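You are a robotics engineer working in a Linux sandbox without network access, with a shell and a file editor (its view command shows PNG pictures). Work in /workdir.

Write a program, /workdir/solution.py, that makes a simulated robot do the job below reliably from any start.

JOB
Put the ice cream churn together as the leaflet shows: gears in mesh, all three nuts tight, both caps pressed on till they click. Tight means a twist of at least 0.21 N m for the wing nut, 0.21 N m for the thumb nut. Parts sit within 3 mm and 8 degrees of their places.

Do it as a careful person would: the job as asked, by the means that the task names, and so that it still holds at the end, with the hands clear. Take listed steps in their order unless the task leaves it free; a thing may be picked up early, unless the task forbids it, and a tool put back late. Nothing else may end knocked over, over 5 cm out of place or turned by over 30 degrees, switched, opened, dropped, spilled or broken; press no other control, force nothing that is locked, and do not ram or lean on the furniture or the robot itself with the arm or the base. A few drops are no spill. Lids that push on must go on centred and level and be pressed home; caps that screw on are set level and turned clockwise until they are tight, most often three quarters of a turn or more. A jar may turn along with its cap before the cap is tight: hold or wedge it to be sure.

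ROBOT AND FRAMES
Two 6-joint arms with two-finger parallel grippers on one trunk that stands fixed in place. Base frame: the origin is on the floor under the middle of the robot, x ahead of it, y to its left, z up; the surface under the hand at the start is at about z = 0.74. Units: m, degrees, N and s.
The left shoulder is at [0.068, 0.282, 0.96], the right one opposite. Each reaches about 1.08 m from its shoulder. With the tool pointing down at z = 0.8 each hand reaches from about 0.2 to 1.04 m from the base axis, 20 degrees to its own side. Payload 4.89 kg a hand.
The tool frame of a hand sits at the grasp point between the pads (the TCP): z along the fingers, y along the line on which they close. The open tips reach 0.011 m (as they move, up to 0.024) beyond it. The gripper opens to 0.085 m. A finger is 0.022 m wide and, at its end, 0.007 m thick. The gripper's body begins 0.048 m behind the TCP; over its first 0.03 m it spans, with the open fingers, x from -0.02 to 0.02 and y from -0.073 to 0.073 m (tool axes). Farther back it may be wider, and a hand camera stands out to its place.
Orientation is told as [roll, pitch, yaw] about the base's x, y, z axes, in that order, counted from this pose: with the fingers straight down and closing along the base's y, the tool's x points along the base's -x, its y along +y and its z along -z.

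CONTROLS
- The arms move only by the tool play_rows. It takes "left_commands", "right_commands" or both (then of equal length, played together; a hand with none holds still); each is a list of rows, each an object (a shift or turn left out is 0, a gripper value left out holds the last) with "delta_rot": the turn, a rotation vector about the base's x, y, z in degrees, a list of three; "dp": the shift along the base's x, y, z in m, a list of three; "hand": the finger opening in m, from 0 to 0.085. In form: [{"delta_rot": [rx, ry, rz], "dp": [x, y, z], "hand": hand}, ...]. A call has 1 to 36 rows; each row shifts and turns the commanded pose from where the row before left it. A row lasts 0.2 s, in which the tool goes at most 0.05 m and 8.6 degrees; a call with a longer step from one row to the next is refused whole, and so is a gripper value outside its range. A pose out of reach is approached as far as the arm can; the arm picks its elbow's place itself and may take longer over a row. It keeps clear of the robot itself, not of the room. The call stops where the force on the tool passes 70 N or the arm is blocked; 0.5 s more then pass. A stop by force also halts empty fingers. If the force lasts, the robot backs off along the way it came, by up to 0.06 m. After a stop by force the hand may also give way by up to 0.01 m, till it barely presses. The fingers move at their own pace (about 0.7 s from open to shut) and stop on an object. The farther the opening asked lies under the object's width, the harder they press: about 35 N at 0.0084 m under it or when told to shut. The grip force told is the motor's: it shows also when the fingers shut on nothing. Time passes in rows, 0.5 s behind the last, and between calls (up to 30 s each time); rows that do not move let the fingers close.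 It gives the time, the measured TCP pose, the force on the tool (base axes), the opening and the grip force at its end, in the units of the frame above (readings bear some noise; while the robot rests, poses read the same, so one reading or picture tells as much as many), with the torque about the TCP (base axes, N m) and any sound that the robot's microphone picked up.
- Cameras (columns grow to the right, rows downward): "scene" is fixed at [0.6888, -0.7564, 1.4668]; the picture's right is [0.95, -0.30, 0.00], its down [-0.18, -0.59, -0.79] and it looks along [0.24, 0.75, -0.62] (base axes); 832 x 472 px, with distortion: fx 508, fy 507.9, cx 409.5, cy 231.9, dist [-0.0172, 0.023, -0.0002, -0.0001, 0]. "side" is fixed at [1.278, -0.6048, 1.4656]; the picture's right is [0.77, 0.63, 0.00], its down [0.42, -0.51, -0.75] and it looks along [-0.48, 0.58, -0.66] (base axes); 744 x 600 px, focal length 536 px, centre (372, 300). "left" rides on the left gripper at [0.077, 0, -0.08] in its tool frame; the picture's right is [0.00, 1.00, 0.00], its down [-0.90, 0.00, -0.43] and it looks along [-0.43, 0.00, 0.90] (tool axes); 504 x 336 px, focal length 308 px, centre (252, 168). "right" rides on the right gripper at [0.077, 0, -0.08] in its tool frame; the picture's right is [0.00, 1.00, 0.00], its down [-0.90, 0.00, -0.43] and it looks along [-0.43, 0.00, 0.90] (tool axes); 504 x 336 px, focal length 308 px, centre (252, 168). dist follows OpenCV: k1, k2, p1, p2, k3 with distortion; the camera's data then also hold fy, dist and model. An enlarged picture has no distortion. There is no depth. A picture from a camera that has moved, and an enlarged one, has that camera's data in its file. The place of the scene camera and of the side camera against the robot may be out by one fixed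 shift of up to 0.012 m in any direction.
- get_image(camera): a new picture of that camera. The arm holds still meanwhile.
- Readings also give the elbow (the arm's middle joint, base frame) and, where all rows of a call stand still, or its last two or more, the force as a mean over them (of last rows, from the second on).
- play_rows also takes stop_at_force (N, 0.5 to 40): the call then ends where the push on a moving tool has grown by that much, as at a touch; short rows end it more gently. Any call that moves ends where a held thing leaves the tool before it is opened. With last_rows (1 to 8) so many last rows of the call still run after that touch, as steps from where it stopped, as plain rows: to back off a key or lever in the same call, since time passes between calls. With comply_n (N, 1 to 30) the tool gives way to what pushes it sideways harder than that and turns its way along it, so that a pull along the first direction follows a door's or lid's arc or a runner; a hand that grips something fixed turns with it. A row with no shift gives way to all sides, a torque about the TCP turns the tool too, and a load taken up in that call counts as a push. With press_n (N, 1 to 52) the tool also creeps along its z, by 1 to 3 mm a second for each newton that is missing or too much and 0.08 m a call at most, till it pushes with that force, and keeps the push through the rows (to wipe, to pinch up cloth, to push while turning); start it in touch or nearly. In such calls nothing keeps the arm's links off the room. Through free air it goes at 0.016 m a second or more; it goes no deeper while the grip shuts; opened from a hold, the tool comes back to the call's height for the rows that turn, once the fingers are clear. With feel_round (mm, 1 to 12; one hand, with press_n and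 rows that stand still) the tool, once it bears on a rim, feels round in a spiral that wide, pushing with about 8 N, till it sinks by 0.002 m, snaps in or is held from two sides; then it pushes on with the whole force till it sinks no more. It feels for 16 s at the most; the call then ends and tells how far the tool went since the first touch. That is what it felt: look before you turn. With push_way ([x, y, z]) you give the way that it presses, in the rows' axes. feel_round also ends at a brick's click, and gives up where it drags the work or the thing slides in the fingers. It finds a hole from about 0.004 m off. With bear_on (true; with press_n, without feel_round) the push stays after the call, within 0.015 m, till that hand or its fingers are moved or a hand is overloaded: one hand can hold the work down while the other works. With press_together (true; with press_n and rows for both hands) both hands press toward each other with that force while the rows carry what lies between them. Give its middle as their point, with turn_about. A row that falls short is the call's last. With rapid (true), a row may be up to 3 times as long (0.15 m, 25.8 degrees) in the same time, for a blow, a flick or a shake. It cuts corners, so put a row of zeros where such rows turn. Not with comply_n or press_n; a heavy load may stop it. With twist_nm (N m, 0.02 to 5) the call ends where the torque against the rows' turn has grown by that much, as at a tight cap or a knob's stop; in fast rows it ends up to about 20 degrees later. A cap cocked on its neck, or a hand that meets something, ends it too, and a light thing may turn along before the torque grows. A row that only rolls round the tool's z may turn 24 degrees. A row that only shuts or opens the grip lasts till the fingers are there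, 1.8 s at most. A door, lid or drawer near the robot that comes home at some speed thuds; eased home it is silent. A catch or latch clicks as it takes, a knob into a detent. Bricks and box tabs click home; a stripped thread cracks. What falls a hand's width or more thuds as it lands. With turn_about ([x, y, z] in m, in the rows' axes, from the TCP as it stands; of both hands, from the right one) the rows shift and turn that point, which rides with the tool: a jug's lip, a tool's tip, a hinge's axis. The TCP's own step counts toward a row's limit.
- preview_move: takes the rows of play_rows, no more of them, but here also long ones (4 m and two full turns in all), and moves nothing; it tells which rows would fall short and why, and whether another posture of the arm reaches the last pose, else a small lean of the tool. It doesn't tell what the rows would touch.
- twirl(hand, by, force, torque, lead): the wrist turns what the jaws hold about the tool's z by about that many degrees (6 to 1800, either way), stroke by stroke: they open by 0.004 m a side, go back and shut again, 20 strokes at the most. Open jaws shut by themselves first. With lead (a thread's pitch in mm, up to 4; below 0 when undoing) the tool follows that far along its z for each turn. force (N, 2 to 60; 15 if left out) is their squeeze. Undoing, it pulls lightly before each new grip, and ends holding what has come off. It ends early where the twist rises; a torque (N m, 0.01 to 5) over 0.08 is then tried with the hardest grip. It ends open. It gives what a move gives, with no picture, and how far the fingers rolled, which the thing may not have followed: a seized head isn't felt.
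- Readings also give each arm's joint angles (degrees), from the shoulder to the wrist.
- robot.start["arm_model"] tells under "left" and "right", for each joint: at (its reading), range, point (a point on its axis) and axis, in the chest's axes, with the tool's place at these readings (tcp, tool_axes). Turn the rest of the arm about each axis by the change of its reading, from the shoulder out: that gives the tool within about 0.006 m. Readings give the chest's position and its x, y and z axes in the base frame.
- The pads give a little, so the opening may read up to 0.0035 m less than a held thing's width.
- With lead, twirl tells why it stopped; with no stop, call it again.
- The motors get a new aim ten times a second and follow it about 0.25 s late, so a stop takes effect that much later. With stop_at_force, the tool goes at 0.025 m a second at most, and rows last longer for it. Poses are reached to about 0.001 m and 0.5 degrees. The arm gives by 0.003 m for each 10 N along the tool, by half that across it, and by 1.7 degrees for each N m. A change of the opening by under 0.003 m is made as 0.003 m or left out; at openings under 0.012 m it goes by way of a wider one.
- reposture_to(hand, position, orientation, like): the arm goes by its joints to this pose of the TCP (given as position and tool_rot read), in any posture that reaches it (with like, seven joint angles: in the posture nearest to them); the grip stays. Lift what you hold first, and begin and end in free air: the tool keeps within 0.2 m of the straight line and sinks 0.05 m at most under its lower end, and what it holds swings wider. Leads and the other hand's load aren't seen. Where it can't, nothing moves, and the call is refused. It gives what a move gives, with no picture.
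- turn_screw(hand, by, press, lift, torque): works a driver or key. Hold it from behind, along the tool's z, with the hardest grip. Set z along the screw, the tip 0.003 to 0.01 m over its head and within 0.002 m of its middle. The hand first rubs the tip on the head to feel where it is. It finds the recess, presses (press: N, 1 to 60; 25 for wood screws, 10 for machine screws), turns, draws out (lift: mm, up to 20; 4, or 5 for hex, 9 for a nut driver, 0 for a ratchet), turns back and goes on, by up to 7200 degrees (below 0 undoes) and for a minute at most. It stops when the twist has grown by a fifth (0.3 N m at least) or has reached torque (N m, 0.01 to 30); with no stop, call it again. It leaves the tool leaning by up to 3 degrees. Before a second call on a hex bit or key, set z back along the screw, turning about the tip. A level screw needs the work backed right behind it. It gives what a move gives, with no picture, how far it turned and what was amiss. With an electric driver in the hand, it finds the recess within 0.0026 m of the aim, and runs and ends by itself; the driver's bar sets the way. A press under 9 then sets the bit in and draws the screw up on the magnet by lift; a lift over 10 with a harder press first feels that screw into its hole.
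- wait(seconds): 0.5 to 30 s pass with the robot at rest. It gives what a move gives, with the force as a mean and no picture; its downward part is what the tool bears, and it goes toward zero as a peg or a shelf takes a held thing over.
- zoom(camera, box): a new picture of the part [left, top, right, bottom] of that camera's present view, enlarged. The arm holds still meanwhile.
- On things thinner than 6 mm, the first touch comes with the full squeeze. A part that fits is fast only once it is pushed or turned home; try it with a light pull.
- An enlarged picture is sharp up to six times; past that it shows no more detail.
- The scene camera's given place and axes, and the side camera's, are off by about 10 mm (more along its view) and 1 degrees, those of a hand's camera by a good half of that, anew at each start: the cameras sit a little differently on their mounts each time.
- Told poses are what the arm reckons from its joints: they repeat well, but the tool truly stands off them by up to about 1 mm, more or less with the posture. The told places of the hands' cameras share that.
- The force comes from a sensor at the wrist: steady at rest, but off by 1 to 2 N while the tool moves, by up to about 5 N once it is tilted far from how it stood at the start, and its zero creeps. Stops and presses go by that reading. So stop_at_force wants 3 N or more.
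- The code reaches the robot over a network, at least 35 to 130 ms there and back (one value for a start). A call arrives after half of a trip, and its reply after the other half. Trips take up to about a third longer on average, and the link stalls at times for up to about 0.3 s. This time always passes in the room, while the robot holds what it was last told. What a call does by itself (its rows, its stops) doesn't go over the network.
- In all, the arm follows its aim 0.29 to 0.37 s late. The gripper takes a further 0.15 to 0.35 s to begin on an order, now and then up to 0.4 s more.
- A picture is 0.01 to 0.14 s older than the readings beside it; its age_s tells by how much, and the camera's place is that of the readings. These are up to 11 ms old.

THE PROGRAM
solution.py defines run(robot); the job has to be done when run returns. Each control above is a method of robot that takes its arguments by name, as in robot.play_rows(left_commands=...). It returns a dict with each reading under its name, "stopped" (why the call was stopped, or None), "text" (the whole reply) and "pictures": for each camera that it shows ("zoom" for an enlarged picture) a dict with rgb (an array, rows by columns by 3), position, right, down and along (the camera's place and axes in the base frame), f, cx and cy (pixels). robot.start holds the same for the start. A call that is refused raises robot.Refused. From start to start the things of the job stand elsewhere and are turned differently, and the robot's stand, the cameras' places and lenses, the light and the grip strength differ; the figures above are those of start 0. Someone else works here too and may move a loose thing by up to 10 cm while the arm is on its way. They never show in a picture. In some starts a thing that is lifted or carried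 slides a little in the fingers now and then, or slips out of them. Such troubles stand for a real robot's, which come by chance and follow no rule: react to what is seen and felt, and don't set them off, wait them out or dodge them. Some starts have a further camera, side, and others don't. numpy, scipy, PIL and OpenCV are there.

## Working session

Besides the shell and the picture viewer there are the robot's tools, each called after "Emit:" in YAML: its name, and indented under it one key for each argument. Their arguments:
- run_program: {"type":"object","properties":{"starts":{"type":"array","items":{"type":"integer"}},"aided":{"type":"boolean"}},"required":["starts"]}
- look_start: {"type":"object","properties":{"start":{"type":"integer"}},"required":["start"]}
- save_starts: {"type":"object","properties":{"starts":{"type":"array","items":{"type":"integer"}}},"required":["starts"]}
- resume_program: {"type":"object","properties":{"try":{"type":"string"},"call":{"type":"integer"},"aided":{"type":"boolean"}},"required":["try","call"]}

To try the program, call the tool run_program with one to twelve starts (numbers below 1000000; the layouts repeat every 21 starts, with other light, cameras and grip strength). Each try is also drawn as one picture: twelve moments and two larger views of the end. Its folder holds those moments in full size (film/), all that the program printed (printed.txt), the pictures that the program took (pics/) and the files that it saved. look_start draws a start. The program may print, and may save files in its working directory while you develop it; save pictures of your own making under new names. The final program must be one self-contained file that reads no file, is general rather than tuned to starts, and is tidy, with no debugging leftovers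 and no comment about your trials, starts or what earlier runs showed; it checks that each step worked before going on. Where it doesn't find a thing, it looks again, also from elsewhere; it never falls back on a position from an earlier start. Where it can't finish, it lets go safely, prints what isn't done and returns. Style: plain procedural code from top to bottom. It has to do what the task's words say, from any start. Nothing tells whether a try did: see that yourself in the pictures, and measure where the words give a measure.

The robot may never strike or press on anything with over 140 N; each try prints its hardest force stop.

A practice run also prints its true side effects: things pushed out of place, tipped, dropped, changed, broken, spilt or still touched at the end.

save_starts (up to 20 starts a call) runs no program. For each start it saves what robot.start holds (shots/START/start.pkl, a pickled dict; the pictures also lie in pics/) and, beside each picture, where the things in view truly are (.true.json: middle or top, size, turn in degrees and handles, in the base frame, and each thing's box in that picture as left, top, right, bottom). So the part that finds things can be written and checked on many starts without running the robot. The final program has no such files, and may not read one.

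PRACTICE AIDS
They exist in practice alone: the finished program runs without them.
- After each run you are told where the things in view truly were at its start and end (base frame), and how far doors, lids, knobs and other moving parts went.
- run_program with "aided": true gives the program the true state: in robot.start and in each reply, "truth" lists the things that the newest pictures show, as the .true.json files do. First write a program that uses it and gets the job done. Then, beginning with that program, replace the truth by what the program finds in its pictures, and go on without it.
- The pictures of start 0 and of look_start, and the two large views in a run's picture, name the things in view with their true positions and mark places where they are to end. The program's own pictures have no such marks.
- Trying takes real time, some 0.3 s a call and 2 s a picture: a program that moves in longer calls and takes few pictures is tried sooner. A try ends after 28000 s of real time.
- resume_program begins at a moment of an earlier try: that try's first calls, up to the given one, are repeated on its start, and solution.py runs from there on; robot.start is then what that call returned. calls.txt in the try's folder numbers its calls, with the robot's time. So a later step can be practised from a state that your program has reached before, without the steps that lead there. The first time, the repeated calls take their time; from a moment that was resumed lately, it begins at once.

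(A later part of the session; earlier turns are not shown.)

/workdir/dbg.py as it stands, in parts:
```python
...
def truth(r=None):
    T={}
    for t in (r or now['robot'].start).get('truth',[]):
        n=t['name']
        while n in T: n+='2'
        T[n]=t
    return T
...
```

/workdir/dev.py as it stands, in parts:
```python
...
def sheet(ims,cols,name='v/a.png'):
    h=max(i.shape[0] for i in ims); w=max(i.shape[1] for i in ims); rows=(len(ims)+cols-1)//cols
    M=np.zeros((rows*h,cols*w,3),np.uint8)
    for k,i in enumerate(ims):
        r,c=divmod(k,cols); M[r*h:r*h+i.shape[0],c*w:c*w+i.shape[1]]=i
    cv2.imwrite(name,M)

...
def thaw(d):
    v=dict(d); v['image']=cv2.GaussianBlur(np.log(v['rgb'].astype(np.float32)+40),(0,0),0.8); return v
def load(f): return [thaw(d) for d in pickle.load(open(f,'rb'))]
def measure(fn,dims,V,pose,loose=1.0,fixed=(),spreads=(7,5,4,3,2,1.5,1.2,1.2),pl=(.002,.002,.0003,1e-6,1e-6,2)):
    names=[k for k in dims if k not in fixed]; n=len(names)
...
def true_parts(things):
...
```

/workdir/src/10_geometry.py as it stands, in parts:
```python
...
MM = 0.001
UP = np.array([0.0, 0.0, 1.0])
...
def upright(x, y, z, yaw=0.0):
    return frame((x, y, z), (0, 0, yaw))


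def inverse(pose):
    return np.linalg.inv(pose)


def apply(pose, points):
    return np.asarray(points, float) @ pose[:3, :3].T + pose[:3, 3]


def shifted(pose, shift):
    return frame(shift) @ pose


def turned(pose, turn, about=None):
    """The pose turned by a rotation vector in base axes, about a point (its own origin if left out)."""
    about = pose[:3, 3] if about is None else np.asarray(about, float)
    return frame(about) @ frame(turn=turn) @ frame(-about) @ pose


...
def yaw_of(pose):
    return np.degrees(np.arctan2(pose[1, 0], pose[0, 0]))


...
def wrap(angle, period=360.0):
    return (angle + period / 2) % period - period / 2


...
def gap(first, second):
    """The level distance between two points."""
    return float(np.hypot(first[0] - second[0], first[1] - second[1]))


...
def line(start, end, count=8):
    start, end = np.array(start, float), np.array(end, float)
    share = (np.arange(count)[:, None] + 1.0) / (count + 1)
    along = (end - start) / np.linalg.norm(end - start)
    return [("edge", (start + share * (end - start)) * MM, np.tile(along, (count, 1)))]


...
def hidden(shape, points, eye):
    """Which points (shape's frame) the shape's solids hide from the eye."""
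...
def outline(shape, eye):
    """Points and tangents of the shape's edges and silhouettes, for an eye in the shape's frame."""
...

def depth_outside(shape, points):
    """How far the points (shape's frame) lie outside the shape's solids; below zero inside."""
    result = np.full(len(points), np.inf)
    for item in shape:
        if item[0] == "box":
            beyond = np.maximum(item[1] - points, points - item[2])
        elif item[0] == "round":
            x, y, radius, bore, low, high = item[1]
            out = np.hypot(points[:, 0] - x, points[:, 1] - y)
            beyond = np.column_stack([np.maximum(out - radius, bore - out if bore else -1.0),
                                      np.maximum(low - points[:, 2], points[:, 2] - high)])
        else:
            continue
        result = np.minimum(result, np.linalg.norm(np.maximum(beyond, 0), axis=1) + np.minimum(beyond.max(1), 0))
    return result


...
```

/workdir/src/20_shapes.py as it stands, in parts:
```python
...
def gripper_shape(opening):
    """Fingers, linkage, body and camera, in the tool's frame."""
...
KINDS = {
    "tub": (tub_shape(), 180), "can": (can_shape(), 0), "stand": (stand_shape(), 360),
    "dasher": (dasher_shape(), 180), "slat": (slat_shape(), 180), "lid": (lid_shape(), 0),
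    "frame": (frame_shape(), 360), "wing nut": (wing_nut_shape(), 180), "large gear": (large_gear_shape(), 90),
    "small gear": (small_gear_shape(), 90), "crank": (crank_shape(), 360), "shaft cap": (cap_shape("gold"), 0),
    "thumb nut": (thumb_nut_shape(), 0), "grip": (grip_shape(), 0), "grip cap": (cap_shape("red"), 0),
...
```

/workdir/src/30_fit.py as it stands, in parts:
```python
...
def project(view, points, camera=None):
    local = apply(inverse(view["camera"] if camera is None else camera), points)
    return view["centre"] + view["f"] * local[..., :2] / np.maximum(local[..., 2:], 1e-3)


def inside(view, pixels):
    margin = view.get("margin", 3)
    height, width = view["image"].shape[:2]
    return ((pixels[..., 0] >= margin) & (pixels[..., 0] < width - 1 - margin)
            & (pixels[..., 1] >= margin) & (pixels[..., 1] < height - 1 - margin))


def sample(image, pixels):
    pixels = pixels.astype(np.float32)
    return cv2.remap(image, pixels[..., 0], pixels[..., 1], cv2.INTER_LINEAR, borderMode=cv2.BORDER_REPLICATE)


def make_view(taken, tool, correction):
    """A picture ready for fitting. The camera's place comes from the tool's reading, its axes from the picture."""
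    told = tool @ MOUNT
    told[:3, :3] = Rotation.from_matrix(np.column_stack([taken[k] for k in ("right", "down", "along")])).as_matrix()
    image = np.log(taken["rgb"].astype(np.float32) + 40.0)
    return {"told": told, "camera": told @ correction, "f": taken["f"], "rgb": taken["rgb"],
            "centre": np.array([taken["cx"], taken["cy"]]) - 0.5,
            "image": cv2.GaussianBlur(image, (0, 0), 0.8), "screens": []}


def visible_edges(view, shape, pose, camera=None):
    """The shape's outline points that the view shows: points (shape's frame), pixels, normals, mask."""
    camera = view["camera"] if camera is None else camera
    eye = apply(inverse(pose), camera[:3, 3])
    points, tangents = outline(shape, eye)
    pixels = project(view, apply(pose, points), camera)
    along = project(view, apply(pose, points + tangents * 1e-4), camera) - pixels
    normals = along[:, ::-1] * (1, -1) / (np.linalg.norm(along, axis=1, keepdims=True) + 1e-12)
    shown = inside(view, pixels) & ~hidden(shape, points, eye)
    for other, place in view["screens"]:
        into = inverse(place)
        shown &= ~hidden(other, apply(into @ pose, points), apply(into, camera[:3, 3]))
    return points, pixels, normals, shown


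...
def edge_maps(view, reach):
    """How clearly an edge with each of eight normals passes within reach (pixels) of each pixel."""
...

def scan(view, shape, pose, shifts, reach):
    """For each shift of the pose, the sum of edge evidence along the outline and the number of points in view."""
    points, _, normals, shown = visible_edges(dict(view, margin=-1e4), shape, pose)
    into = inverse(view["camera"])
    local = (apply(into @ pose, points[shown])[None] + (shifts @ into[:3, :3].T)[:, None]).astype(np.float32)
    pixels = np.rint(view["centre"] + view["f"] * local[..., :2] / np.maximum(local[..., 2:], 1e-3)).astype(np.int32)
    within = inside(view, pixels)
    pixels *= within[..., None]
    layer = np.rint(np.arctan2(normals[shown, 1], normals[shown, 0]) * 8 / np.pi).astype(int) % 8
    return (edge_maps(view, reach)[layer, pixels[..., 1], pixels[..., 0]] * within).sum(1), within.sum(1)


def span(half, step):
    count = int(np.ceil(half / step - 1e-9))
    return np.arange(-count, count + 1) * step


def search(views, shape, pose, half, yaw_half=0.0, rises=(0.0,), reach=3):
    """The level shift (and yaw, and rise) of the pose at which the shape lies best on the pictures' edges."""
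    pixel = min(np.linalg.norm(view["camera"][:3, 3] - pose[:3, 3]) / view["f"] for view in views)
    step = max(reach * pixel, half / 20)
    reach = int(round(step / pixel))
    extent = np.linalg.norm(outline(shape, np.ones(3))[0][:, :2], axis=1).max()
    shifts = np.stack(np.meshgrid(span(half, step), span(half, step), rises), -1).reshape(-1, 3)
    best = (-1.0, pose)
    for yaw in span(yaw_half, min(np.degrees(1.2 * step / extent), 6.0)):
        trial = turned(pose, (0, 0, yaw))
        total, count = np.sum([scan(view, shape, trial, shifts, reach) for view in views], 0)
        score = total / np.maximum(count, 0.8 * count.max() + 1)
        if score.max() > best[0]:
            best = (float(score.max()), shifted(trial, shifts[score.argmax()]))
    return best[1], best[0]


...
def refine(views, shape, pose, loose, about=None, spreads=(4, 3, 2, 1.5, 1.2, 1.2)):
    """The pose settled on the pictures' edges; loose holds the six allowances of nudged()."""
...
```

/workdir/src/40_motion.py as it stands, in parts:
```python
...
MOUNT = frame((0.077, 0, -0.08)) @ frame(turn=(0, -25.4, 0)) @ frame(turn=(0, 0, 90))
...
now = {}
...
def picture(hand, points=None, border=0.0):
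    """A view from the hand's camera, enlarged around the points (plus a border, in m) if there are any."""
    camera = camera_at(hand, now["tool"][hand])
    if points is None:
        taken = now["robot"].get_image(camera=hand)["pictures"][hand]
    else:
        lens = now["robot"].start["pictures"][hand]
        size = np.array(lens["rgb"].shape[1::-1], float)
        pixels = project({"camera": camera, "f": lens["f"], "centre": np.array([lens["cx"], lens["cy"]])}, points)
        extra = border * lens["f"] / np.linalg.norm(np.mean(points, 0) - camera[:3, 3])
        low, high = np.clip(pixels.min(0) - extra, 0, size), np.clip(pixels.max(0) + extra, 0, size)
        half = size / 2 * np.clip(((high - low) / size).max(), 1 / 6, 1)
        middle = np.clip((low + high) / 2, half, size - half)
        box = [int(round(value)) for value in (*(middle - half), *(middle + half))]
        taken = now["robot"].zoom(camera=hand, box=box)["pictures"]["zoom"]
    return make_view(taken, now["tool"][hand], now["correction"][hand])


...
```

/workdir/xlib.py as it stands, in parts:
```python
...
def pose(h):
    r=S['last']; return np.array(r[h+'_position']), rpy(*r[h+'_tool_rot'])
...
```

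```bash
cd /workdir && cat > t3.py <<'E'
from dev import *
XS=pickle.load(open('XS.pkl','rb'))
import collections
S=collections.defaultdict(list)
def white(rgb):
    p=rgb[::4,::4].reshape(-1,3).astype(float)+1
    pale=p[p.min(1)>0.62*p.max(1)]
    pale=pale[pale.sum(1)>=np.percentile(pale.sum(1),50)]
    return np.median(pale,0)
for s in (3,4,5,7,10,14,15,17):
    D=[d for d in load(f'runs/010_start{s}/views.pkl') if d['tag']=='survey']; T=true_parts(pickle.load(open(f'runs/010_start{s}/truth.pkl','rb')))
    for v in D:
        v['camera']=v['told']@XS[s,v['hand']]; W=white(v['rgb']); im=v['rgb'].astype(np.float32)/W.astype(np.float32)
        for k,P in T:
            if k not in KINDS: continue
            for it in KINDS[k][0]:
                if it[0]!='patch': continue
                pts=apply(P,it[1]); px=project(v,pts); ok=inside(v,px)
                for k2,P2 in T+[('g',v['tool'])]:
                    if P2 is P or (k2 not in KINDS and k2!='g'): continue
                    sh=gripper_shape(.085) if k2=='g' else KINDS[k2][0]
                    ok&=~hidden(sh,apply(inverse(P2),pts),apply(inverse(P2),v['camera'][:3,3]))
                if ok.any(): S[k,it[2]]+=list(sample(im,px[None])[0][ok])
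for k,c in S.items():
    c=np.array(c,np.float32); hsv=cv2.cvtColor(c[None],cv2.COLOR_RGB2HSV)[0]; hsv[:,0]=wrap(hsv[:,0]-90)+90
    print(f'{str(k):28}',len(c),'H',np.percentile(hsv[:,0],[5,20,50,80,95]).round(0),'S',np.percentile(hsv[:,1],[5,20,50,80,95]).round(2),'V',np.percentile(hsv[:,2],[5,20,50,80,95]).round(2))
E
python3 t3.py
```

```text
('tub', 'wood')              265 H [26. 28. 29. 32. 38.] S [0.37 0.54 0.61 0.67 0.76] V [0.32 0.53 0.72 0.89 1.  ]
('stand', 'wood')            113 H [32. 34. 37. 39. 41.] S [0.27 0.31 0.38 0.44 0.49] V [0.74 0.87 0.95 1.02 1.08]
('slat', 'wood')             93 H [36. 38. 41. 42. 44.] S [0.2  0.27 0.37 0.42 0.47] V [0.84 0.91 0.99 1.04 1.08]
('lid', 'dark')              103 H [-62.  30. 217. 231. 257.] S [0.05 0.09 0.18 0.34 0.64] V [0.01 0.03 0.09 0.19 0.49]
('lid', 'pale')              294 H [218. 219. 223. 228. 240.] S [0.06 0.09 0.14 0.2  0.23] V [0.57 0.74 0.93 1.09 1.23]
('frame', 'green')           433 H [144. 149. 155. 164. 181.] S [0.45 0.51 0.56 0.63 0.71] V [0.13 0.18 0.27 0.35 0.43]
('large gear', 'cream')      178 H [39. 41. 44. 48. 57.] S [0.07 0.1  0.13 0.18 0.22] V [0.71 0.85 0.99 1.07 1.12]
('small gear', 'red')        396 H [-3. -0.  1.  3.  5.] S [0.38 0.74 0.87 0.94 0.98] V [0.18 0.35 0.5  0.62 0.74]
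('crank', 'green')           276 H [115. 140. 149. 154. 165.] S [0.24 0.41 0.52 0.57 0.62] V [0.18 0.23 0.3  0.36 0.4 ]
('shaft cap', 'gold')        248 H [36. 38. 40. 43. 46.] S [0.56 0.62 0.7  0.76 0.86] V [0.42 0.52 0.64 0.79 0.86]
('thumb nut', 'black')       248 H [-72.  -1. 218. 233. 255.] S [0.06 0.1  0.2  0.29 0.43] V [0.04 0.08 0.11 0.15 0.2 ]
('grip cap', 'red')          232 H [-5. -1.  1.  2.  3.] S [0.7  0.75 0.8  0.85 0.88] V [0.56 0.65 0.79 0.85 0.9 ]
('tub', 'green')             58 H [140. 145. 151. 161. 220.] S [0.11 0.49 0.52 0.6  0.67] V [0.18 0.23 0.3  0.36 0.97]
('can', 'dark')              53 H [-19.  12.  31. 220. 251.] S [0.02 0.05 0.09 0.14 0.26] V [0.08 0.12 0.59 0.72 0.78]
('can', 'pale')              42 H [-43.  30. 216. 225. 240.] S [0.02 0.04 0.07 0.11 0.16] V [0.34 0.58 0.75 1.13 1.45]
('dasher', 'steel')          84 H [ 10.  39. 218. 228. 250.] S [0.03 0.05 0.09 0.13 0.18] V [0.43 0.51 0.58 0.7  0.78]
('wing nut', 'dark')         101 H [-50.  15. 216. 223. 257.] S [0.04 0.12 0.23 0.42 0.72] V [0.01 0.02 0.13 0.36 0.65]
('wing nut', 'steel')        202 H [ 34. 208. 218. 225. 240.] S [0.02 0.04 0.08 0.12 0.2 ] V [0.36 0.46 0.71 0.93 1.13]
('large gear', 'dark')       43 H [36. 38. 41. 43. 45.] S [0.18 0.25 0.43 0.64 0.8 ] V [0.16 0.21 0.31 0.47 0.62]
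('grip', 'brown')            252 H [13. 17. 19. 21. 22.] S [0.43 0.51 0.63 0.72 0.77] V [0.25 0.31 0.41 0.47 0.54]
('grip', 'dark')             50 H [-0.  0.  7. 18. 21.] S [0.53 0.79 0.99 1.   1.  ] V [0.01 0.03 0.06 0.16 0.26]
```

```bash
cd /workdir && cat > src/35_detect.py <<'E'


# ---------------------------------------------------------------- finding parts in wide pictures

# colour: ranges of hue (degrees), saturation and brightness, against the table's white
COLOURS = {
    "wood": (22, 48, 0.18, 0.9, 0.25, 2.0), "green": (110, 195, 0.28, 1.0, 0.06, 0.65),
    "red": (-15, 9, 0.5, 1.0, 0.14, 2.0), "gold": (33, 56, 0.48, 1.0, 0.25, 1.3),
    "brown": (9, 26, 0.36, 0.9, 0.15, 0.68), "black": (-90, 270, 0.0, 0.6, 0.0, 0.3),
    "dark": (-90, 270, 0.0, 1.0, 0.0, 0.6), "cream": (28, 75, 0.04, 0.35, 0.55, 2.0),
    "pale": (-90, 270, 0.0, 0.32, 0.4, 3.0), "steel": (-90, 270, 0.0, 0.28, 0.25, 3.0),
}


def colour_map(view, colour):
    maps = view.setdefault("maps", {})
    if "hsv" not in maps:
        pixels = view["rgb"][::4, ::4].reshape(-1, 3).astype(np.float32) + 1
        greyness = pixels.min(1) / pixels.max(1)
        pale = pixels[greyness >= min(0.62, np.percentile(greyness, 80))]
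        white = np.median(pale[pale.sum(1) >= np.median(pale.sum(1))], 0)
        maps["hsv"] = cv2.cvtColor(cv2.GaussianBlur(view["rgb"] / white, (0, 0), 0.6), cv2.COLOR_RGB2HSV)
        maps["hsv"][..., 0] = wrap(maps["hsv"][..., 0] - 90) + 90
    if colour not in maps:
        ranges = np.array(COLOURS[colour])
        mask = ((maps["hsv"] >= ranges[::2]) & (maps["hsv"] <= ranges[1::2])).all(2)
        maps[colour] = cv2.dilate(mask.astype(np.float32), np.ones((2, 2), np.uint8))
    return maps[colour]


def colour_share(views, shape, pose, shifts):
    """For each shift of the pose, how well the shape's patches have their colours (0 to 1)."""
    hits, counts = {}, {}
    for view in views:
        for _, points, colour in (item for item in shape if item[0] == "patch"):
            pixels, within = shifted_pixels(view, apply(pose, points), shifts)
            hits[colour] = hits.get(colour, 0) + (colour_map(view, colour)[pixels[..., 1], pixels[..., 0]] * within).sum(1)
            counts[colour] = counts.get(colour, 0) + within.sum(1)
    return np.prod([hits[colour] / (counts[colour] + 0.5) for colour in hits], 0) ** (1 / len(hits))


def candidates(views, shape, symmetry, pose, half, count, step=0.003):
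    """The likeliest poses of the shape, level shifts (up to half, in x and y) and turns of the pose: (score, pose)."""
    extent = extent_of(shape)
    step = max(step, extent / 25)
    grid = np.stack(np.meshgrid(span(half[0], step), span(half[1], step), 0.0), -1).reshape(-1, 3)
    turn = np.clip(np.degrees(1.5 * step / extent), 4, 20)
    likely = []
    for yaw in np.arange(0, symmetry, turn) if symmetry else [0.0]:
        trial = turned(pose, (0, 0, yaw))
        if int(yaw / turn) % 3 == 0:
            share = colour_share(views, shape, turned(trial, (0, 0, turn * bool(symmetry))), grid)
            cells = np.argsort(-share)[:1500 if symmetry else 30000]
            cells = cells[share[cells] > 0.3]
        if len(cells):
            reach = [max(2, int(round(step * view["f"] / (view["camera"][2, 3] - pose[2, 3] + 0.03)))) for view in views]
            total, shown = np.sum([scan(view, shape, trial, grid[cells], r) for view, r in zip(views, reach)], 0)
            score = total / (shown + 0.3 * len(outline(shape, np.ones(3))[0])) * np.sqrt(share[cells])
            likely += [(score[i], shifted(trial, grid[cells[i]])) for i in np.argsort(-score)[:150]]
    picked = []
    for _, trial in sorted(likely, key=lambda entry: -entry[0]):
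        if len(picked) < count and all(gap(trial[:3, 3], other[:3, 3]) > max(0.012, extent / 4) for other in picked):
            picked.append(trial)
    results = []
    for trial in picked:
        showing = [view for view in views if visible_edges(view, shape, trial)[3].any()]
        if showing:
            trial, _ = search(showing, shape, trial, 1.5 * step, 2 * turn * bool(symmetry), reach=2)
            trial, support = refine(showing, shape, trial, (0.003, 0.003, 0, 0, 0, 4 * bool(symmetry)), spreads=(2, 1.5, 1.2))
            results.append((support * np.sqrt(colour_share(showing, shape, trial, np.zeros((1, 3)))[0]), trial))
    return sorted(results, key=lambda entry: -entry[0])
E
python3 - <<'E'
import re
p='/workdir/src/30_fit.py'; s=open(p).read()
old=s[s.index('def scan(view'):s.index('def span(half')]
new='''def shifted_pixels(view, points, shifts):
    """The whole pixels of the points under each shift, and which of them are in the picture and free of the fingers."""
    into = inverse(view["camera"])
    local = apply(into, points).astype(np.float32)[None] + (shifts @ into[:3, :3].T).astype(np.float32)[:, None]
    pixels = np.rint(view["centre"] + view["f"] * local[..., :2] / np.maximum(local[..., 2:], 1e-3)).astype(np.int32)
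    within = inside(view, pixels)
    pixels *= within[..., None]
    return pixels, within & ~view["fingers"][pixels[..., 1], pixels[..., 0]]


def scan(view, shape, pose, shifts, reach):
    """For each shift of the pose, the sum of edge evidence along the outline and the number of points in view."""
    total, count = np.zeros(len(shifts)), np.zeros(len(shifts))
    tiles = np.unique(np.rint(shifts[:, :2] / 0.08) @ (1, 1000), return_inverse=True)[1]
    for tile in range(tiles.max() + 1):
        cells = tiles == tile
        middle = shifts[cells].mean(0)
        trial = shifted(pose, middle)
        points, _, normals, shown = visible_edges(dict(view, margin=-60), shape, trial)
        pixels, within = shifted_pixels(view, apply(trial, points[shown]), shifts[cells] - middle)
        layer = np.rint(np.arctan2(normals[shown, 1], normals[shown, 0]) * 8 / np.pi).astype(int) % 8
        total[cells] = (edge_maps(view, reach)[layer, pixels[..., 1], pixels[..., 0]] * within).sum(1)
        count[cells] = within.sum(1)
    return total, count


'''
s=s.replace(old,new)
s=s.replace('''    extent = np.linalg.norm(outline(shape, np.ones(3))[0][:, :2], axis=1).max()
    shifts''','''    extent = extent_of(shape)
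    shifts''')
old=s[s.index('def make_view('):s.index('def visible_edges')]
new='''def finger_mask(view, tool, opening):
    """The pixels that the camera's own gripper covers."""
    mask = np.zeros(view["rgb"].shape[:2], np.uint8)
    for _, low, high in gripper_shape(opening)[4:]:
        corners = np.stack(np.meshgrid(*zip(low - MM, high + MM)), -1).reshape(-1, 3)
        corners[:, 2] = np.maximum(corners[:, 2], -0.085)
        pixels = np.clip(project(view, apply(tool, corners)), -2e4, 2e4).astype(np.int32)
        cv2.fillConvexPoly(mask, cv2.convexHull(pixels), 1)
    return mask > 0


def make_view(taken, tool, opening, correction):
    """A picture ready for fitting. The camera's place comes from the tool's reading, its axes from the picture."""
    told = tool @ MOUNT
    told[:3, :3] = Rotation.from_matrix(np.column_stack([taken[k] for k in ("right", "down", "along")])).as_matrix()
    image = np.log(taken["rgb"].astype(np.float32) + 40.0)
    view = {"told": told, "camera": told @ correction, "f": taken["f"], "rgb": taken["rgb"],
            "centre": np.array([taken["cx"], taken["cy"]]) - 0.5,
            "image": cv2.GaussianBlur(image, (0, 0), 0.8), "screens": []}
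    view["fingers"] = finger_mask(view, tool, opening)
    return view


'''
s=s.replace(old,new)
s=s.replace('''    shown = inside(view, pixels) & ~hidden(shape, points, eye)
''','''    shown = inside(view, pixels) & ~hidden(shape, points, eye)
    if "margin" not in view:
        shown[shown] = ~view["fingers"][tuple(pixels[shown, ::-1].astype(int).T)]
''')
open(p,'w').write(s)
p='/workdir/src/10_geometry.py'; s=open(p).read()
s=s.replace('''def depth_outside(''','''def extent_of(shape):
    """How far the shape reaches from its own axis."""
    return np.linalg.norm(outline(shape, np.ones(3))[0][:, :2], axis=1).max()


def depth_outside(''')
open(p,'w').write(s)
p='/workdir/src/40_motion.py'; s=open(p).read()
s=s.replace('make_view(taken, now["tool"][hand], now["correction"][hand])','make_view(taken, now["tool"][hand], now["opening"][hand], now["correction"][hand])')
open(p,'w').write(s)
p='/workdir/dev.py'; s=open(p).read()
s=s.replace("(0,0),0.8); return v","(0,0),0.8)\n    if 'fingers' not in v: v['fingers']=finger_mask(v,v['tool'],v['opening'])\n    return v")
open(p,'w').write(s)
E
cat > t4.py <<'E'
from dev import *
XS=pickle.load(open('XS.pkl','rb'))
for s in map(int,sys.argv[1:]):
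    D=[d for d in load(f'runs/010_start{s}/views.pkl') if d['tag']=='survey']; T=true_parts(pickle.load(open(f'runs/010_start{s}/truth.pkl','rb')))
    for v in D:
        v['camera']=v['told']@XS[s,v['hand']]; v['fingers']=finger_mask(v,v['tool'],.085)
    out=[]
    for k in ('frame','tub','can','stand','lid','crank','small gear','large gear','grip','thumb nut','shaft cap','grip cap','wing nut'):
        t=time.time()
        C=candidates(D,*KINDS[k],upright(.85,0,.74),(.27,.56),5)
        tp=[P for n,P in T if n==k]
        def err(P): return min(gap(P[:3,3],Q[:3,3]) for Q in tp)*1e3 if tp else -1
        print(s,f'{k:11}',' '.join(f'{sc:.2f}/{err(P):.0f}' for sc,P in C), '| yaw',round(wrap(yaw_of(C[0][1])-yaw_of(tp[0]),KINDS[k][1] or 1e-3),1) if C and tp else '',f'{time.time()-t:.1f}s')
E
python3 t4.py 3 14
```

```text
3 frame       0.64/1 0.31/51 0.28/61 0.22/110 0.20/110 | yaw 1.0 10.5s
3 tub         0.54/2 0.34/48 0.24/21 0.22/27 0.21/132 | yaw 0.5 11.3s
3 can         0.53/2 0.48/2 0.24/91 0.24/661 0.23/496 | yaw 0.0 2.9s
3 stand       0.75/4 0.48/11 0.37/40 0.36/16 0.29/17 | yaw 0.1 14.8s
3 lid         0.68/2 0.47/853 0.45/836 0.42/674 0.00/818 | yaw 0.0 1.8s
3 crank       0.68/1 0.43/11 0.32/209 0.31/61 0.30/168 | yaw -0.7 18.5s
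3 small gear  0.66/1 0.65/3 0.45/5 0.43/8 0.25/21 | yaw 3.9 2.2s
3 large gear  0.72/2 0.32/416 0.30/543 0.27/36 0.21/35 | yaw 0.3 3.9s
3 grip        0.59/1 0.54/242 0.53/288 0.44/274 0.37/248 | yaw 0.0 0.8s
3 thumb nut   0.73/1 0.67/493 0.48/500 0.44/463 0.44/90 | yaw 0.0 0.6s
3 shaft cap   0.74/1 0.37/8 0.36/553 0.25/621 0.12/575 | yaw 0.0 0.4s
3 grip cap    0.68/0 0.51/194 0.43/185 0.41/212 0.39/190 | yaw -0.0 0.4s
3 wing nut    0.75/2 0.69/2 0.58/544 0.58/530 0.39/527 | yaw 0.7 3.6s
14 frame       0.86/1 0.38/62 0.36/48 0.30/112 0.29/112 | yaw -0.3 12.7s
14 tub         0.78/1 0.34/161 0.30/123 0.28/26 0.24/39 | yaw 0.1 14.0s
14 can         0.72/1 0.47/2 0.33/728 0.27/5 0.23/89 | yaw 0.0 2.8s
14 stand       0.83/1 0.50/11 0.49/12 0.45/23 0.31/398 | yaw -0.5 18.6s
14 lid         0.89/1 0.44/857 0.36/289 0.25/393 0.00/840 | yaw 0.0 2.4s
14 crank       0.78/1 0.34/24 0.32/133 0.31/61 0.28/154 | yaw -0.2 23.2s
14 small gear  0.75/1 0.70/2 0.52/4 0.29/16 0.22/26 | yaw 1.6 2.3s
14 large gear  0.66/0 0.41/447 0.34/565 0.29/549 0.26/270 | yaw -0.2 4.6s
14 grip        0.63/2 0.48/165 0.39/162 0.35/163 0.34/248 | yaw 0.0 0.8s
14 thumb nut   0.74/0 0.65/498 0.43/463 0.31/79 0.30/73 | yaw 0.0 0.7s
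14 shaft cap   0.84/1 0.45/459 0.30/691 0.27/643 0.25/643 | yaw 0.0 0.5s
14 grip cap    0.78/0 0.54/113 0.51/126 0.50/125 0.44/113 | yaw 0.0 0.5s
14 wing nut    0.82/1 0.79/1 0.52/6 0.49/6 0.46/596 | yaw -3.5 4.7s
```

```bash
cd /workdir && python3 - <<'E'
p='/workdir/src/35_detect.py'; s=open(p).read()
s=s[:s.index('def colour_share')]+'''def colour_hits(views, colour, points):
    """For each point, in how many views it has the colour and in how many it shows at all."""
    hits = np.zeros((len(points), 2), np.float32)
    for view in views:
        pixels, within = (part[0] for part in shifted_pixels(view, points, np.zeros((1, 3))))
        hits[:, 0] += colour_map(view, colour)[pixels[:, 1], pixels[:, 0]] * within
        hits[:, 1] += within
    return hits


def colour_share(views, shape, pose, grid, plans):
    """For the pose moved to each point of a level grid, how well its patches have their colours (0 to 1)."""
    step, size, sums = grid[0, 1, 0] - grid[0, 0, 0], grid.shape[1::-1], {}
    for _, points, colour in (item for item in shape if item[0] == "patch"):
        for x, y, z in apply(pose, points) - pose[:3, 3]:
            key = (colour, round(z / 0.002))
            if key not in plans:
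                plans[key] = colour_hits(views, colour, grid.reshape(-1, 3) + z * UP).reshape(*grid.shape[:2], 2)
            moved = cv2.warpAffine(plans[key], np.array([[1, 0, -x / step], [0, 1, -y / step]]), size)
            sums[colour] = sums.get(colour, 0) + moved
    return np.prod([total[..., 0] / (total[..., 1] + 0.5) for total in sums.values()], 0).ravel() ** (1 / len(sums))


def likeness(views, shape, pose):
    """How well the shape's patches have their colours at the pose (0 to 1)."""
    sums = {}
    for _, points, colour in (item for item in shape if item[0] == "patch"):
        sums[colour] = sums.get(colour, 0) + colour_hits(views, colour, apply(pose, points)).sum(0)
    return np.prod([hits / (count + 0.5) for hits, count in sums.values()]) ** (1 / len(sums))


def candidates(views, shape, symmetry, pose, half, others, count=4):
    """The likeliest places of the shape, as (score, pose), best first.

    The pose is shifted by up to half (x and y) and turned about the upright; others are the
    (shape, pose) of the things whose places are taken."""
    extent = extent_of(shape)
    step = max(0.003, extent / 25)
    turn = np.clip(np.degrees(1.5 * step / extent), 4, 20)
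    grid = np.stack(np.meshgrid(span(half[0] + extent, step), span(half[1] + extent, step), 0.0), -1)[:, :, 0]
    shifts = grid.reshape(-1, 3)
    allowed = (np.abs(shifts[:, :2]) <= np.array(half) + step).all(1)
    for other, place in others:
        near = np.flatnonzero(np.hypot(*(shifts + pose[:3, 3] - place[:3, 3])[:, :2].T) < extent_of(other) + 0.01)
        feet = shifts[near] + (pose[0, 3], pose[1, 3], place[2, 3] + 0.004)
        allowed[near] &= depth_outside(other, apply(inverse(place), feet)) > 0.004
    plans, likely = {}, []
    trials = [turned(pose, (0, 0, yaw)) for yaw in (np.arange(0, symmetry, turn) if symmetry else [0.0])]
    shares = [colour_share(views, shape, trial, grid + pose[:3, 3], plans) * allowed for trial in trials]
    least = max(0.3, 0.7 * np.max(shares) * bool(symmetry))
    for trial, share in zip(trials, shares):
        cells = np.argsort(-share)[:600 if symmetry else 20000]
        cells = cells[share[cells] > least]
        if len(cells):
            total, shown = 0, 0.3 * len(outline(shape, np.ones(3))[0])
            for view in views:
                reach = max(2, int(round(step * view["f"] / (view["camera"][2, 3] - pose[2, 3] + 0.03))))
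                evidence, points = scan(view, shape, trial, shifts[cells], reach)
                total, shown = total + evidence, shown + points
            score = total / shown * np.sqrt(share[cells])
            likely += [(score[i], shifted(trial, shifts[cells[i]])) for i in np.argsort(-score)[:150]]
    picked = []
    for _, trial in sorted(likely, key=lambda entry: -entry[0]):
        if len(picked) < count and all(gap(trial[:3, 3], other[:3, 3]) > max(0.015, extent / 3) for other in picked):
            picked.append(trial)
    results = []
    for trial in picked:
        showing = sorted(views, key=lambda view: -visible_edges(view, shape, trial)[3].sum())[:3]
        trial, _ = search(showing, shape, trial, 1.5 * step, 2 * turn * bool(symmetry), reach=2)
        trial, support = refine(showing, shape, trial, (0.003, 0.003, 0, 0, 0, 4 * bool(symmetry)), spreads=(2, 1.5, 1.2))
        results.append((support * np.sqrt(likeness(showing, shape, trial)), trial))
    return sorted(results, key=lambda entry: -entry[0])
'''
open(p,'w').write(s)
p='/workdir/src/30_fit.py'; s=open(p).read()
s=s.replace('''        trial = shifted(pose, middle)
        points, _,''','''        trial = shifted(pose, middle)
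        if len(shifts) > cells.sum() and not inside(dict(view, margin=-120), project(view, trial[:3, 3])):
            continue
        points, _,''')
open(p,'w').write(s)
E
cat > t4.py <<'E'
from dev import *
XS=pickle.load(open('XS.pkl','rb'))
for s in map(int,sys.argv[1:]):
    D=[d for d in load(f'runs/010_start{s}/views.pkl') if d['tag']=='survey']; T=true_parts(pickle.load(open(f'runs/010_start{s}/truth.pkl','rb')))
    for v in D:
        v['camera']=v['told']@XS[s,v['hand']]; v['fingers']=finger_mask(v,v['tool'],.085)
    out=[]; O=[]; t=time.time()
    for k in ('frame','tub','stand','lid','can','crank','small gear','large gear','shaft cap','grip cap','grip','thumb nut','wing nut'):
        C=candidates(D,*KINDS[k],upright(.85,0,.74),(.27,.56),O,3)
        tp=[P for n,P in T if n==k]
        def err(P): return min(gap(P[:3,3],Q[:3,3]) for Q in tp)*1e3 if tp else -1
        out.append(f'{k}:'+' '.join(f'{sc:.2f}/{err(P):.0f}' for sc,P in C if err(P)>12 or P is C[0][1] or k=='wing nut'))
        if C: O.append((KINDS[k][0],C[0][1]))
        for v in D: v['screens']=O
    print(s,f'{time.time()-t:.1f}s',' | '.join(out))
E
python3 t4.py 3 14 4 5 & python3 t4.py 7 10 15 17; wait
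```

```text
3 25.9s frame:0.56/2 0.28/61 0.28/50 | tub:0.60/2 0.36/39 0.32/139 | stand:0.76/3 0.49/23 0.37/26 | lid:0.82/3 0.45/837 0.45/852 | can:0.52/2 0.25/662 0.24/496 | crank:0.79/1 0.30/180 0.28/282 | small gear:0.68/1 0.30/18 | large gear:0.86/2 0.24/35 0.00/32 | shaft cap:0.70/0 | grip cap:0.56/0 0.47/176 0.46/212 | grip:0.61/1 0.52/288 0.37/248 | thumb nut:0.77/1 0.67/493 0.44/463 | wing nut:0.58/530 0.39/153 0.34/244
14 27.5s frame:0.83/1 0.36/48 0.32/68 | tub:0.76/1 0.36/145 0.33/40 | stand:0.83/1 0.39/22 0.39/47 | lid:0.90/1 0.44/857 0.28/705 | can:0.72/1 0.23/568 | crank:0.82/1 0.26/216 0.16/174 | small gear:0.75/1 | large gear:0.75/0 0.31/562 0.29/549 | shaft cap:0.86/1 0.43/459 0.00/432 | grip cap:0.79/0 0.51/142 0.35/110 | grip:0.64/1 0.48/165 0.39/162 | thumb nut:0.76/0 0.65/498 0.43/463 | wing nut:0.77/1 0.48/119 0.42/6
4 27.0s frame:0.91/1 0.40/51 0.37/56 | tub:0.83/1 0.44/147 0.39/36 | stand:0.85/1 0.46/27 0.43/25 | lid:0.82/1 0.46/808 0.45/777 | can:0.73/1 0.28/89 | crank:0.89/0 0.36/146 0.33/59 | small gear:0.81/1 | large gear:0.90/0 0.40/38 0.32/39 | shaft cap:0.88/1 0.39/416 0.00/406 | grip cap:0.84/1 0.62/263 0.44/238 | grip:0.81/1 0.51/262 0.45/269 | thumb nut:0.82/0 0.65/449 0.48/424 | wing nut:0.85/1 0.42/382 0.37/237
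5 21.4s frame:0.86/1 0.35/50 0.33/54 | tub:0.87/2 0.33/102 0.27/47 | stand:0.84/1 0.41/26 0.33/21 | lid:0.85/1 0.57/694 0.50/480 | can:0.76/1 0.36/472 0.24/89 | crank:0.81/1 0.36/61 0.30/241 | small gear:0.81/1 | large gear:0.89/1 0.37/37 0.35/37 | shaft cap:0.83/2 0.25/246 | grip cap:0.86/2 0.63/189 0.62/194 | grip:0.82/1 0.56/189 0.50/156 | thumb nut:0.89/1 0.68/550 0.67/541 | wing nut:0.80/0 0.62/496 0.45/7
7 25.4s frame:0.82/0 0.42/36 0.42/56 | tub:0.75/1 0.31/38 0.27/128 | stand:0.82/0 0.45/27 0.42/23 | lid:0.71/1 0.50/694 0.50/474 | can:0.73/2 0.35/357 0.31/404 | crank:0.87/1 0.39/61 0.25/170 | small gear:0.76/1 | large gear:0.90/1 0.33/39 0.27/36 | shaft cap:0.83/1 0.28/351 | grip cap:0.82/1 0.61/58 0.49/46 | grip:0.84/1 0.63/345 0.59/358 | thumb nut:0.89/2 0.68/389 0.55/382 | wing nut:0.58/1 0.55/515 0.53/10
10 30.3s frame:0.66/1 0.36/49 0.32/61 | tub:0.70/1 0.41/143 0.38/38 | stand:0.83/1 0.42/35 0.33/23 | lid:0.88/1 0.31/542 0.30/561 | can:0.58/2 0.38/764 0.23/94 | crank:0.82/1 0.29/60 0.28/182 | small gear:0.69/1 | large gear:0.91/1 0.23/117 0.23/112 | shaft cap:0.79/0 0.16/340 0.06/460 | grip cap:0.76/0 0.66/168 0.52/140 | grip:0.63/2 0.47/171 0.38/181 | thumb nut:0.70/0 0.44/461 0.40/387 | wing nut:0.81/1 0.75/1 0.40/544
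15 26.0s frame:0.77/1 0.40/60 0.34/51 | tub:0.79/1 0.46/153 0.39/36 | stand:0.76/1 0.38/23 0.36/71 | lid:0.77/1 0.50/768 0.49/783 | can:0.46/2 0.28/717 0.27/677 | crank:0.88/1 0.32/215 0.27/313 | small gear:0.82/1 | large gear:0.89/1 0.35/242 0.26/35 | shaft cap:0.83/1 0.37/473 | grip cap:0.86/0 0.53/234 0.47/267 | grip:0.82/0 0.56/296 0.48/268 | thumb nut:0.76/0 0.57/447 0.50/436 | wing nut:0.45/7 0.43/263 0.35/5
17 23.0s frame:0.83/1 0.43/56 0.38/52 | tub:0.85/1 0.42/31 0.42/143 | stand:0.91/1 0.43/36 0.30/27 | lid:0.93/1 0.42/575 0.32/770 | can:0.80/1 0.35/92 0.27/90 | crank:0.72/2 0.32/289 0.27/248 | small gear:0.69/2 | large gear:0.76/2 0.28/37 0.21/36 | shaft cap:0.87/1 0.22/380 0.00/397 | grip cap:0.84/291 0.36/256 | grip:0.68/1 0.47/236 0.40/208 | thumb nut:0.82/1 0.61/443 0.38/368 | wing nut:0.90/1 0.78/1 0.61/547
```

```bash
cd /workdir && python3 - <<'E'
p='/workdir/src/35_detect.py'; s=open(p).read()
s=s.replace("cells = np.argsort(-share)[:600 if symmetry else 20000]","cells = np.argsort(-share)[:int(2e5 / len(trials) ** 1.5)]")
s=s.replace("least = max(0.3, 0.7 * np.max(shares) * bool(symmetry))","least = max(0.3, 0.7 * np.max(shares) * (extent > 0.04 and symmetry > 0))")
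s=s.replace('''        results.append((support * np.sqrt(likeness(showing, shape, trial)), trial))''','''        seen = sum(visible_edges(view, shape, trial)[3].mean() for view in showing)
        results.append((support * np.sqrt(likeness(showing, shape, trial) * seen / (seen + 0.25)), trial))''')
open(p,'w').write(s)
E
python3 t4.py 3 14 4 5 & python3 t4.py 7 10 15 17; wait; python3 -c "
import pickle
for t in pickle.load(open('runs/010_start17/truth.pkl','rb')):
    if 'cap' in t['name']: print(t)
"; grep -i "grip cap" runs/010_start17/*.txt | head -5; ls runs/010_start17
```

```text
3 40.7s frame:0.54/2 0.27/61 0.27/50 | tub:0.54/2 0.32/39 0.26/139 | stand:0.72/3 0.45/23 0.35/26 | lid:0.79/3 0.40/837 0.38/852 | can:0.40/2 0.21/496 0.20/662 | crank:0.76/1 0.29/180 0.26/282 | small gear:0.64/1 0.28/18 | large gear:0.83/2 0.00/416 0.00/34 | shaft cap:0.66/0 | grip cap:0.54/0 0.45/176 0.33/212 | grip:0.58/1 0.46/288 0.33/248 | thumb nut:0.73/1 0.59/493 0.40/463 | wing nut:0.68/2 0.66/2 0.56/530
14 41.1s frame:0.79/1 0.35/48 0.31/68 | tub:0.69/1 0.29/40 0.28/145 | stand:0.79/1 0.37/22 0.37/47 | lid:0.87/1 0.39/857 0.26/705 | can:0.66/1 0.20/568 | crank:0.78/1 0.25/216 0.15/174 | small gear:0.71/1 0.26/21 | large gear:0.71/0 0.29/562 0.29/554 | shaft cap:0.82/1 0.38/459 0.00/432 | grip cap:0.75/0 0.41/142 0.33/110 | grip:0.61/1 0.42/165 0.35/162 | thumb nut:0.73/0 0.57/498 0.38/463 | wing nut:0.80/1 0.73/1 0.52/483
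4 44.8s frame:0.87/1 0.38/51 0.36/56 | tub:0.74/1 0.34/147 0.32/36 | stand:0.81/1 0.44/27 0.40/25 | lid:0.79/1 0.42/808 0.41/777 | can:0.64/1 0.21/704 | crank:0.85/0 0.34/146 0.32/59 | small gear:0.77/1 0.25/30 | large gear:0.87/0 0.38/38 0.30/35 | shaft cap:0.84/1 0.34/416 0.00/406 | grip cap:0.80/1 0.48/263 0.41/238 | grip:0.77/1 0.48/262 0.42/269 | thumb nut:0.79/0 0.57/449 0.42/424 | wing nut:0.82/1 0.80/1 0.52/396
5 41.2s frame:0.83/1 0.34/50 0.32/54 | tub:0.79/2 0.27/102 0.24/47 | stand:0.80/1 0.39/26 0.32/21 | lid:0.81/1 0.52/694 0.44/480 | can:0.69/1 0.32/472 0.27/390 | crank:0.78/1 0.34/61 0.28/241 | small gear:0.77/1 0.27/26 | large gear:0.85/1 0.34/37 0.31/35 | shaft cap:0.79/2 0.22/246 | grip cap:0.82/2 0.60/189 0.59/194 | grip:0.78/1 0.52/189 0.46/156 | thumb nut:0.85/1 0.60/550 0.59/541 | wing nut:0.79/2 0.72/0 0.55/498
7 42.2s frame:0.79/0 0.41/36 0.40/56 | tub:0.68/1 0.27/38 0.20/128 | stand:0.78/0 0.42/27 0.40/23 | lid:0.68/1 0.46/694 0.45/474 | can:0.58/2 0.30/357 0.27/302 | crank:0.83/1 0.37/61 0.24/170 | small gear:0.73/1 0.25/28 | large gear:0.87/1 0.31/39 0.26/36 | shaft cap:0.79/1 0.26/351 | grip cap:0.78/1 0.58/58 0.46/46 | grip:0.80/1 0.55/345 0.51/358 | thumb nut:0.85/2 0.60/389 0.48/382 | wing nut:0.79/0 0.75/1 0.60/525
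10 42.3s frame:0.63/1 0.34/49 0.30/61 | tub:0.62/1 0.32/143 0.32/38 | stand:0.79/1 0.39/35 0.31/23 | lid:0.84/1 0.30/542 0.28/561 | can:0.52/2 0.31/764 0.20/94 | crank:0.79/1 0.28/60 0.26/182 | small gear:0.66/1 0.39/13 | large gear:0.88/1 0.25/113 0.22/117 | shaft cap:0.75/0 0.13/340 0.06/460 | grip cap:0.72/0 0.50/140 0.46/168 | grip:0.60/2 0.42/171 0.33/181 | thumb nut:0.66/0 0.39/461 0.35/387 | wing nut:0.78/1 0.71/1 0.53/565
15 41.9s frame:0.74/1 0.38/60 0.32/51 | tub:0.68/1 0.32/153 0.31/36 | stand:0.72/1 0.36/23 0.34/71 | lid:0.74/1 0.47/768 0.46/783 | can:0.37/2 0.24/717 0.24/677 | crank:0.85/1 0.31/215 0.26/313 | small gear:0.78/1 0.35/18 | large gear:0.85/1 0.33/242 0.26/36 | shaft cap:0.79/1 0.34/473 | grip cap:0.82/0 0.50/234 0.34/267 | grip:0.78/0 0.50/296 0.45/268 | thumb nut:0.73/0 0.53/447 0.47/436 | wing nut:0.73/1 0.67/1 0.51/479
17 43.6s frame:0.80/1 0.41/56 0.36/52 | tub:0.76/1 0.36/31 0.33/143 | stand:0.86/1 0.39/60 0.34/23 | lid:0.89/1 0.40/575 0.29/770 | can:0.72/1 0.31/92 0.23/90 | crank:0.69/2 0.30/289 0.26/248 | small gear:0.66/2 0.29/21 0.26/28 | large gear:0.73/2 0.27/37 0.20/36 | shaft cap:0.83/1 0.18/380 0.00/397 | grip cap:0.74/2 0.50/291 0.34/256 | grip:0.65/1 0.43/236 0.37/208 | thumb nut:0.78/1 0.46/443 0.28/368 | wing nut:0.86/1 0.83/1 0.59/547
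{'name': 'shaft cap', 'centre': [0.792, -0.219, 0.747], 'size': [0.018, 0.018, 0.014], 'yaw': -86.0, 'tilt': 0, 'foot_top_z': [0.74, 0.754]}
{'name': 'grip cap', 'centre': [0.701, -0.233, 0.747], 'size': [0.018, 0.018, 0.014], 'yaw': -67.0, 'tilt': 0, 'foot_top_z': [0.74, 0.754]}
calls.txt
film
film.png
pics
printed.txt
solution.py
truth.pkl
views.pkl
```

```bash
cd /workdir && python3 - <<'E'
import pickle,glob,json,numpy as np
for s in (3,14,17):
    for t in pickle.load(open(f'runs/010_start{s}/truth.pkl','rb')):
        if t['name'] not in ('shaft cap','grip cap','wing nut','scraper slat','thumb nut','crank grip','crank arm','small gear','large gear','can lid','gear frame','cream can','churn tub','dasher'): print(s,t)
E
cat > t5.py <<'E'
from dev import *
XS=pickle.load(open('XS.pkl','rb')); ims=[]
for s in (3,14,17,5):
    D=[d for d in load(f'runs/010_start{s}/views.pkl') if d['tag']=='survey']
    y,x=np.meshgrid(np.arange(.75,-.75,-.002),np.arange(1.25,.5,-.002)); P=np.stack([x,y,0*x+.74],-1); acc=np.zeros(P.shape); n=np.zeros(x.shape)
    for v in D:
        v['camera']=v['told']@XS[s,v['hand']]; px,w=shifted_pixels(v,P.reshape(-1,3),np.zeros((1,3))); px=px.reshape(*x.shape,2); w=w.reshape(x.shape)
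        wt=w/(0.01+np.hypot(x-v['camera'][0,3],y-v['camera'][1,3]))**4
        acc+=v['rgb'][px[...,1],px[...,0],::-1]*wt[...,None]; n+=wt
    im=(acc/(n[...,None]+1e-9)).astype('u1')
    for k in np.arange(.5,1.25,.1): cv2.line(im,(0,int((1.25-k)/.002)),(750,int((1.25-k)/.002)),(255,0,0),1); cv2.putText(im,f'{k:.1f}',(0,int((1.25-k)/.002)),0,.4,(255,0,0))
    for k in np.arange(-.6,.7,.2): cv2.line(im,(int((.75-k)/.002),0),(int((.75-k)/.002),375),(255,0,0),1); cv2.putText(im,f'{k:.1f}',(int((.75-k)/.002),12),0,.4,(255,0,0))
    ims.append(im)
sheet(ims,2)
E
python3 t5.py
```

```text
(no output)
```

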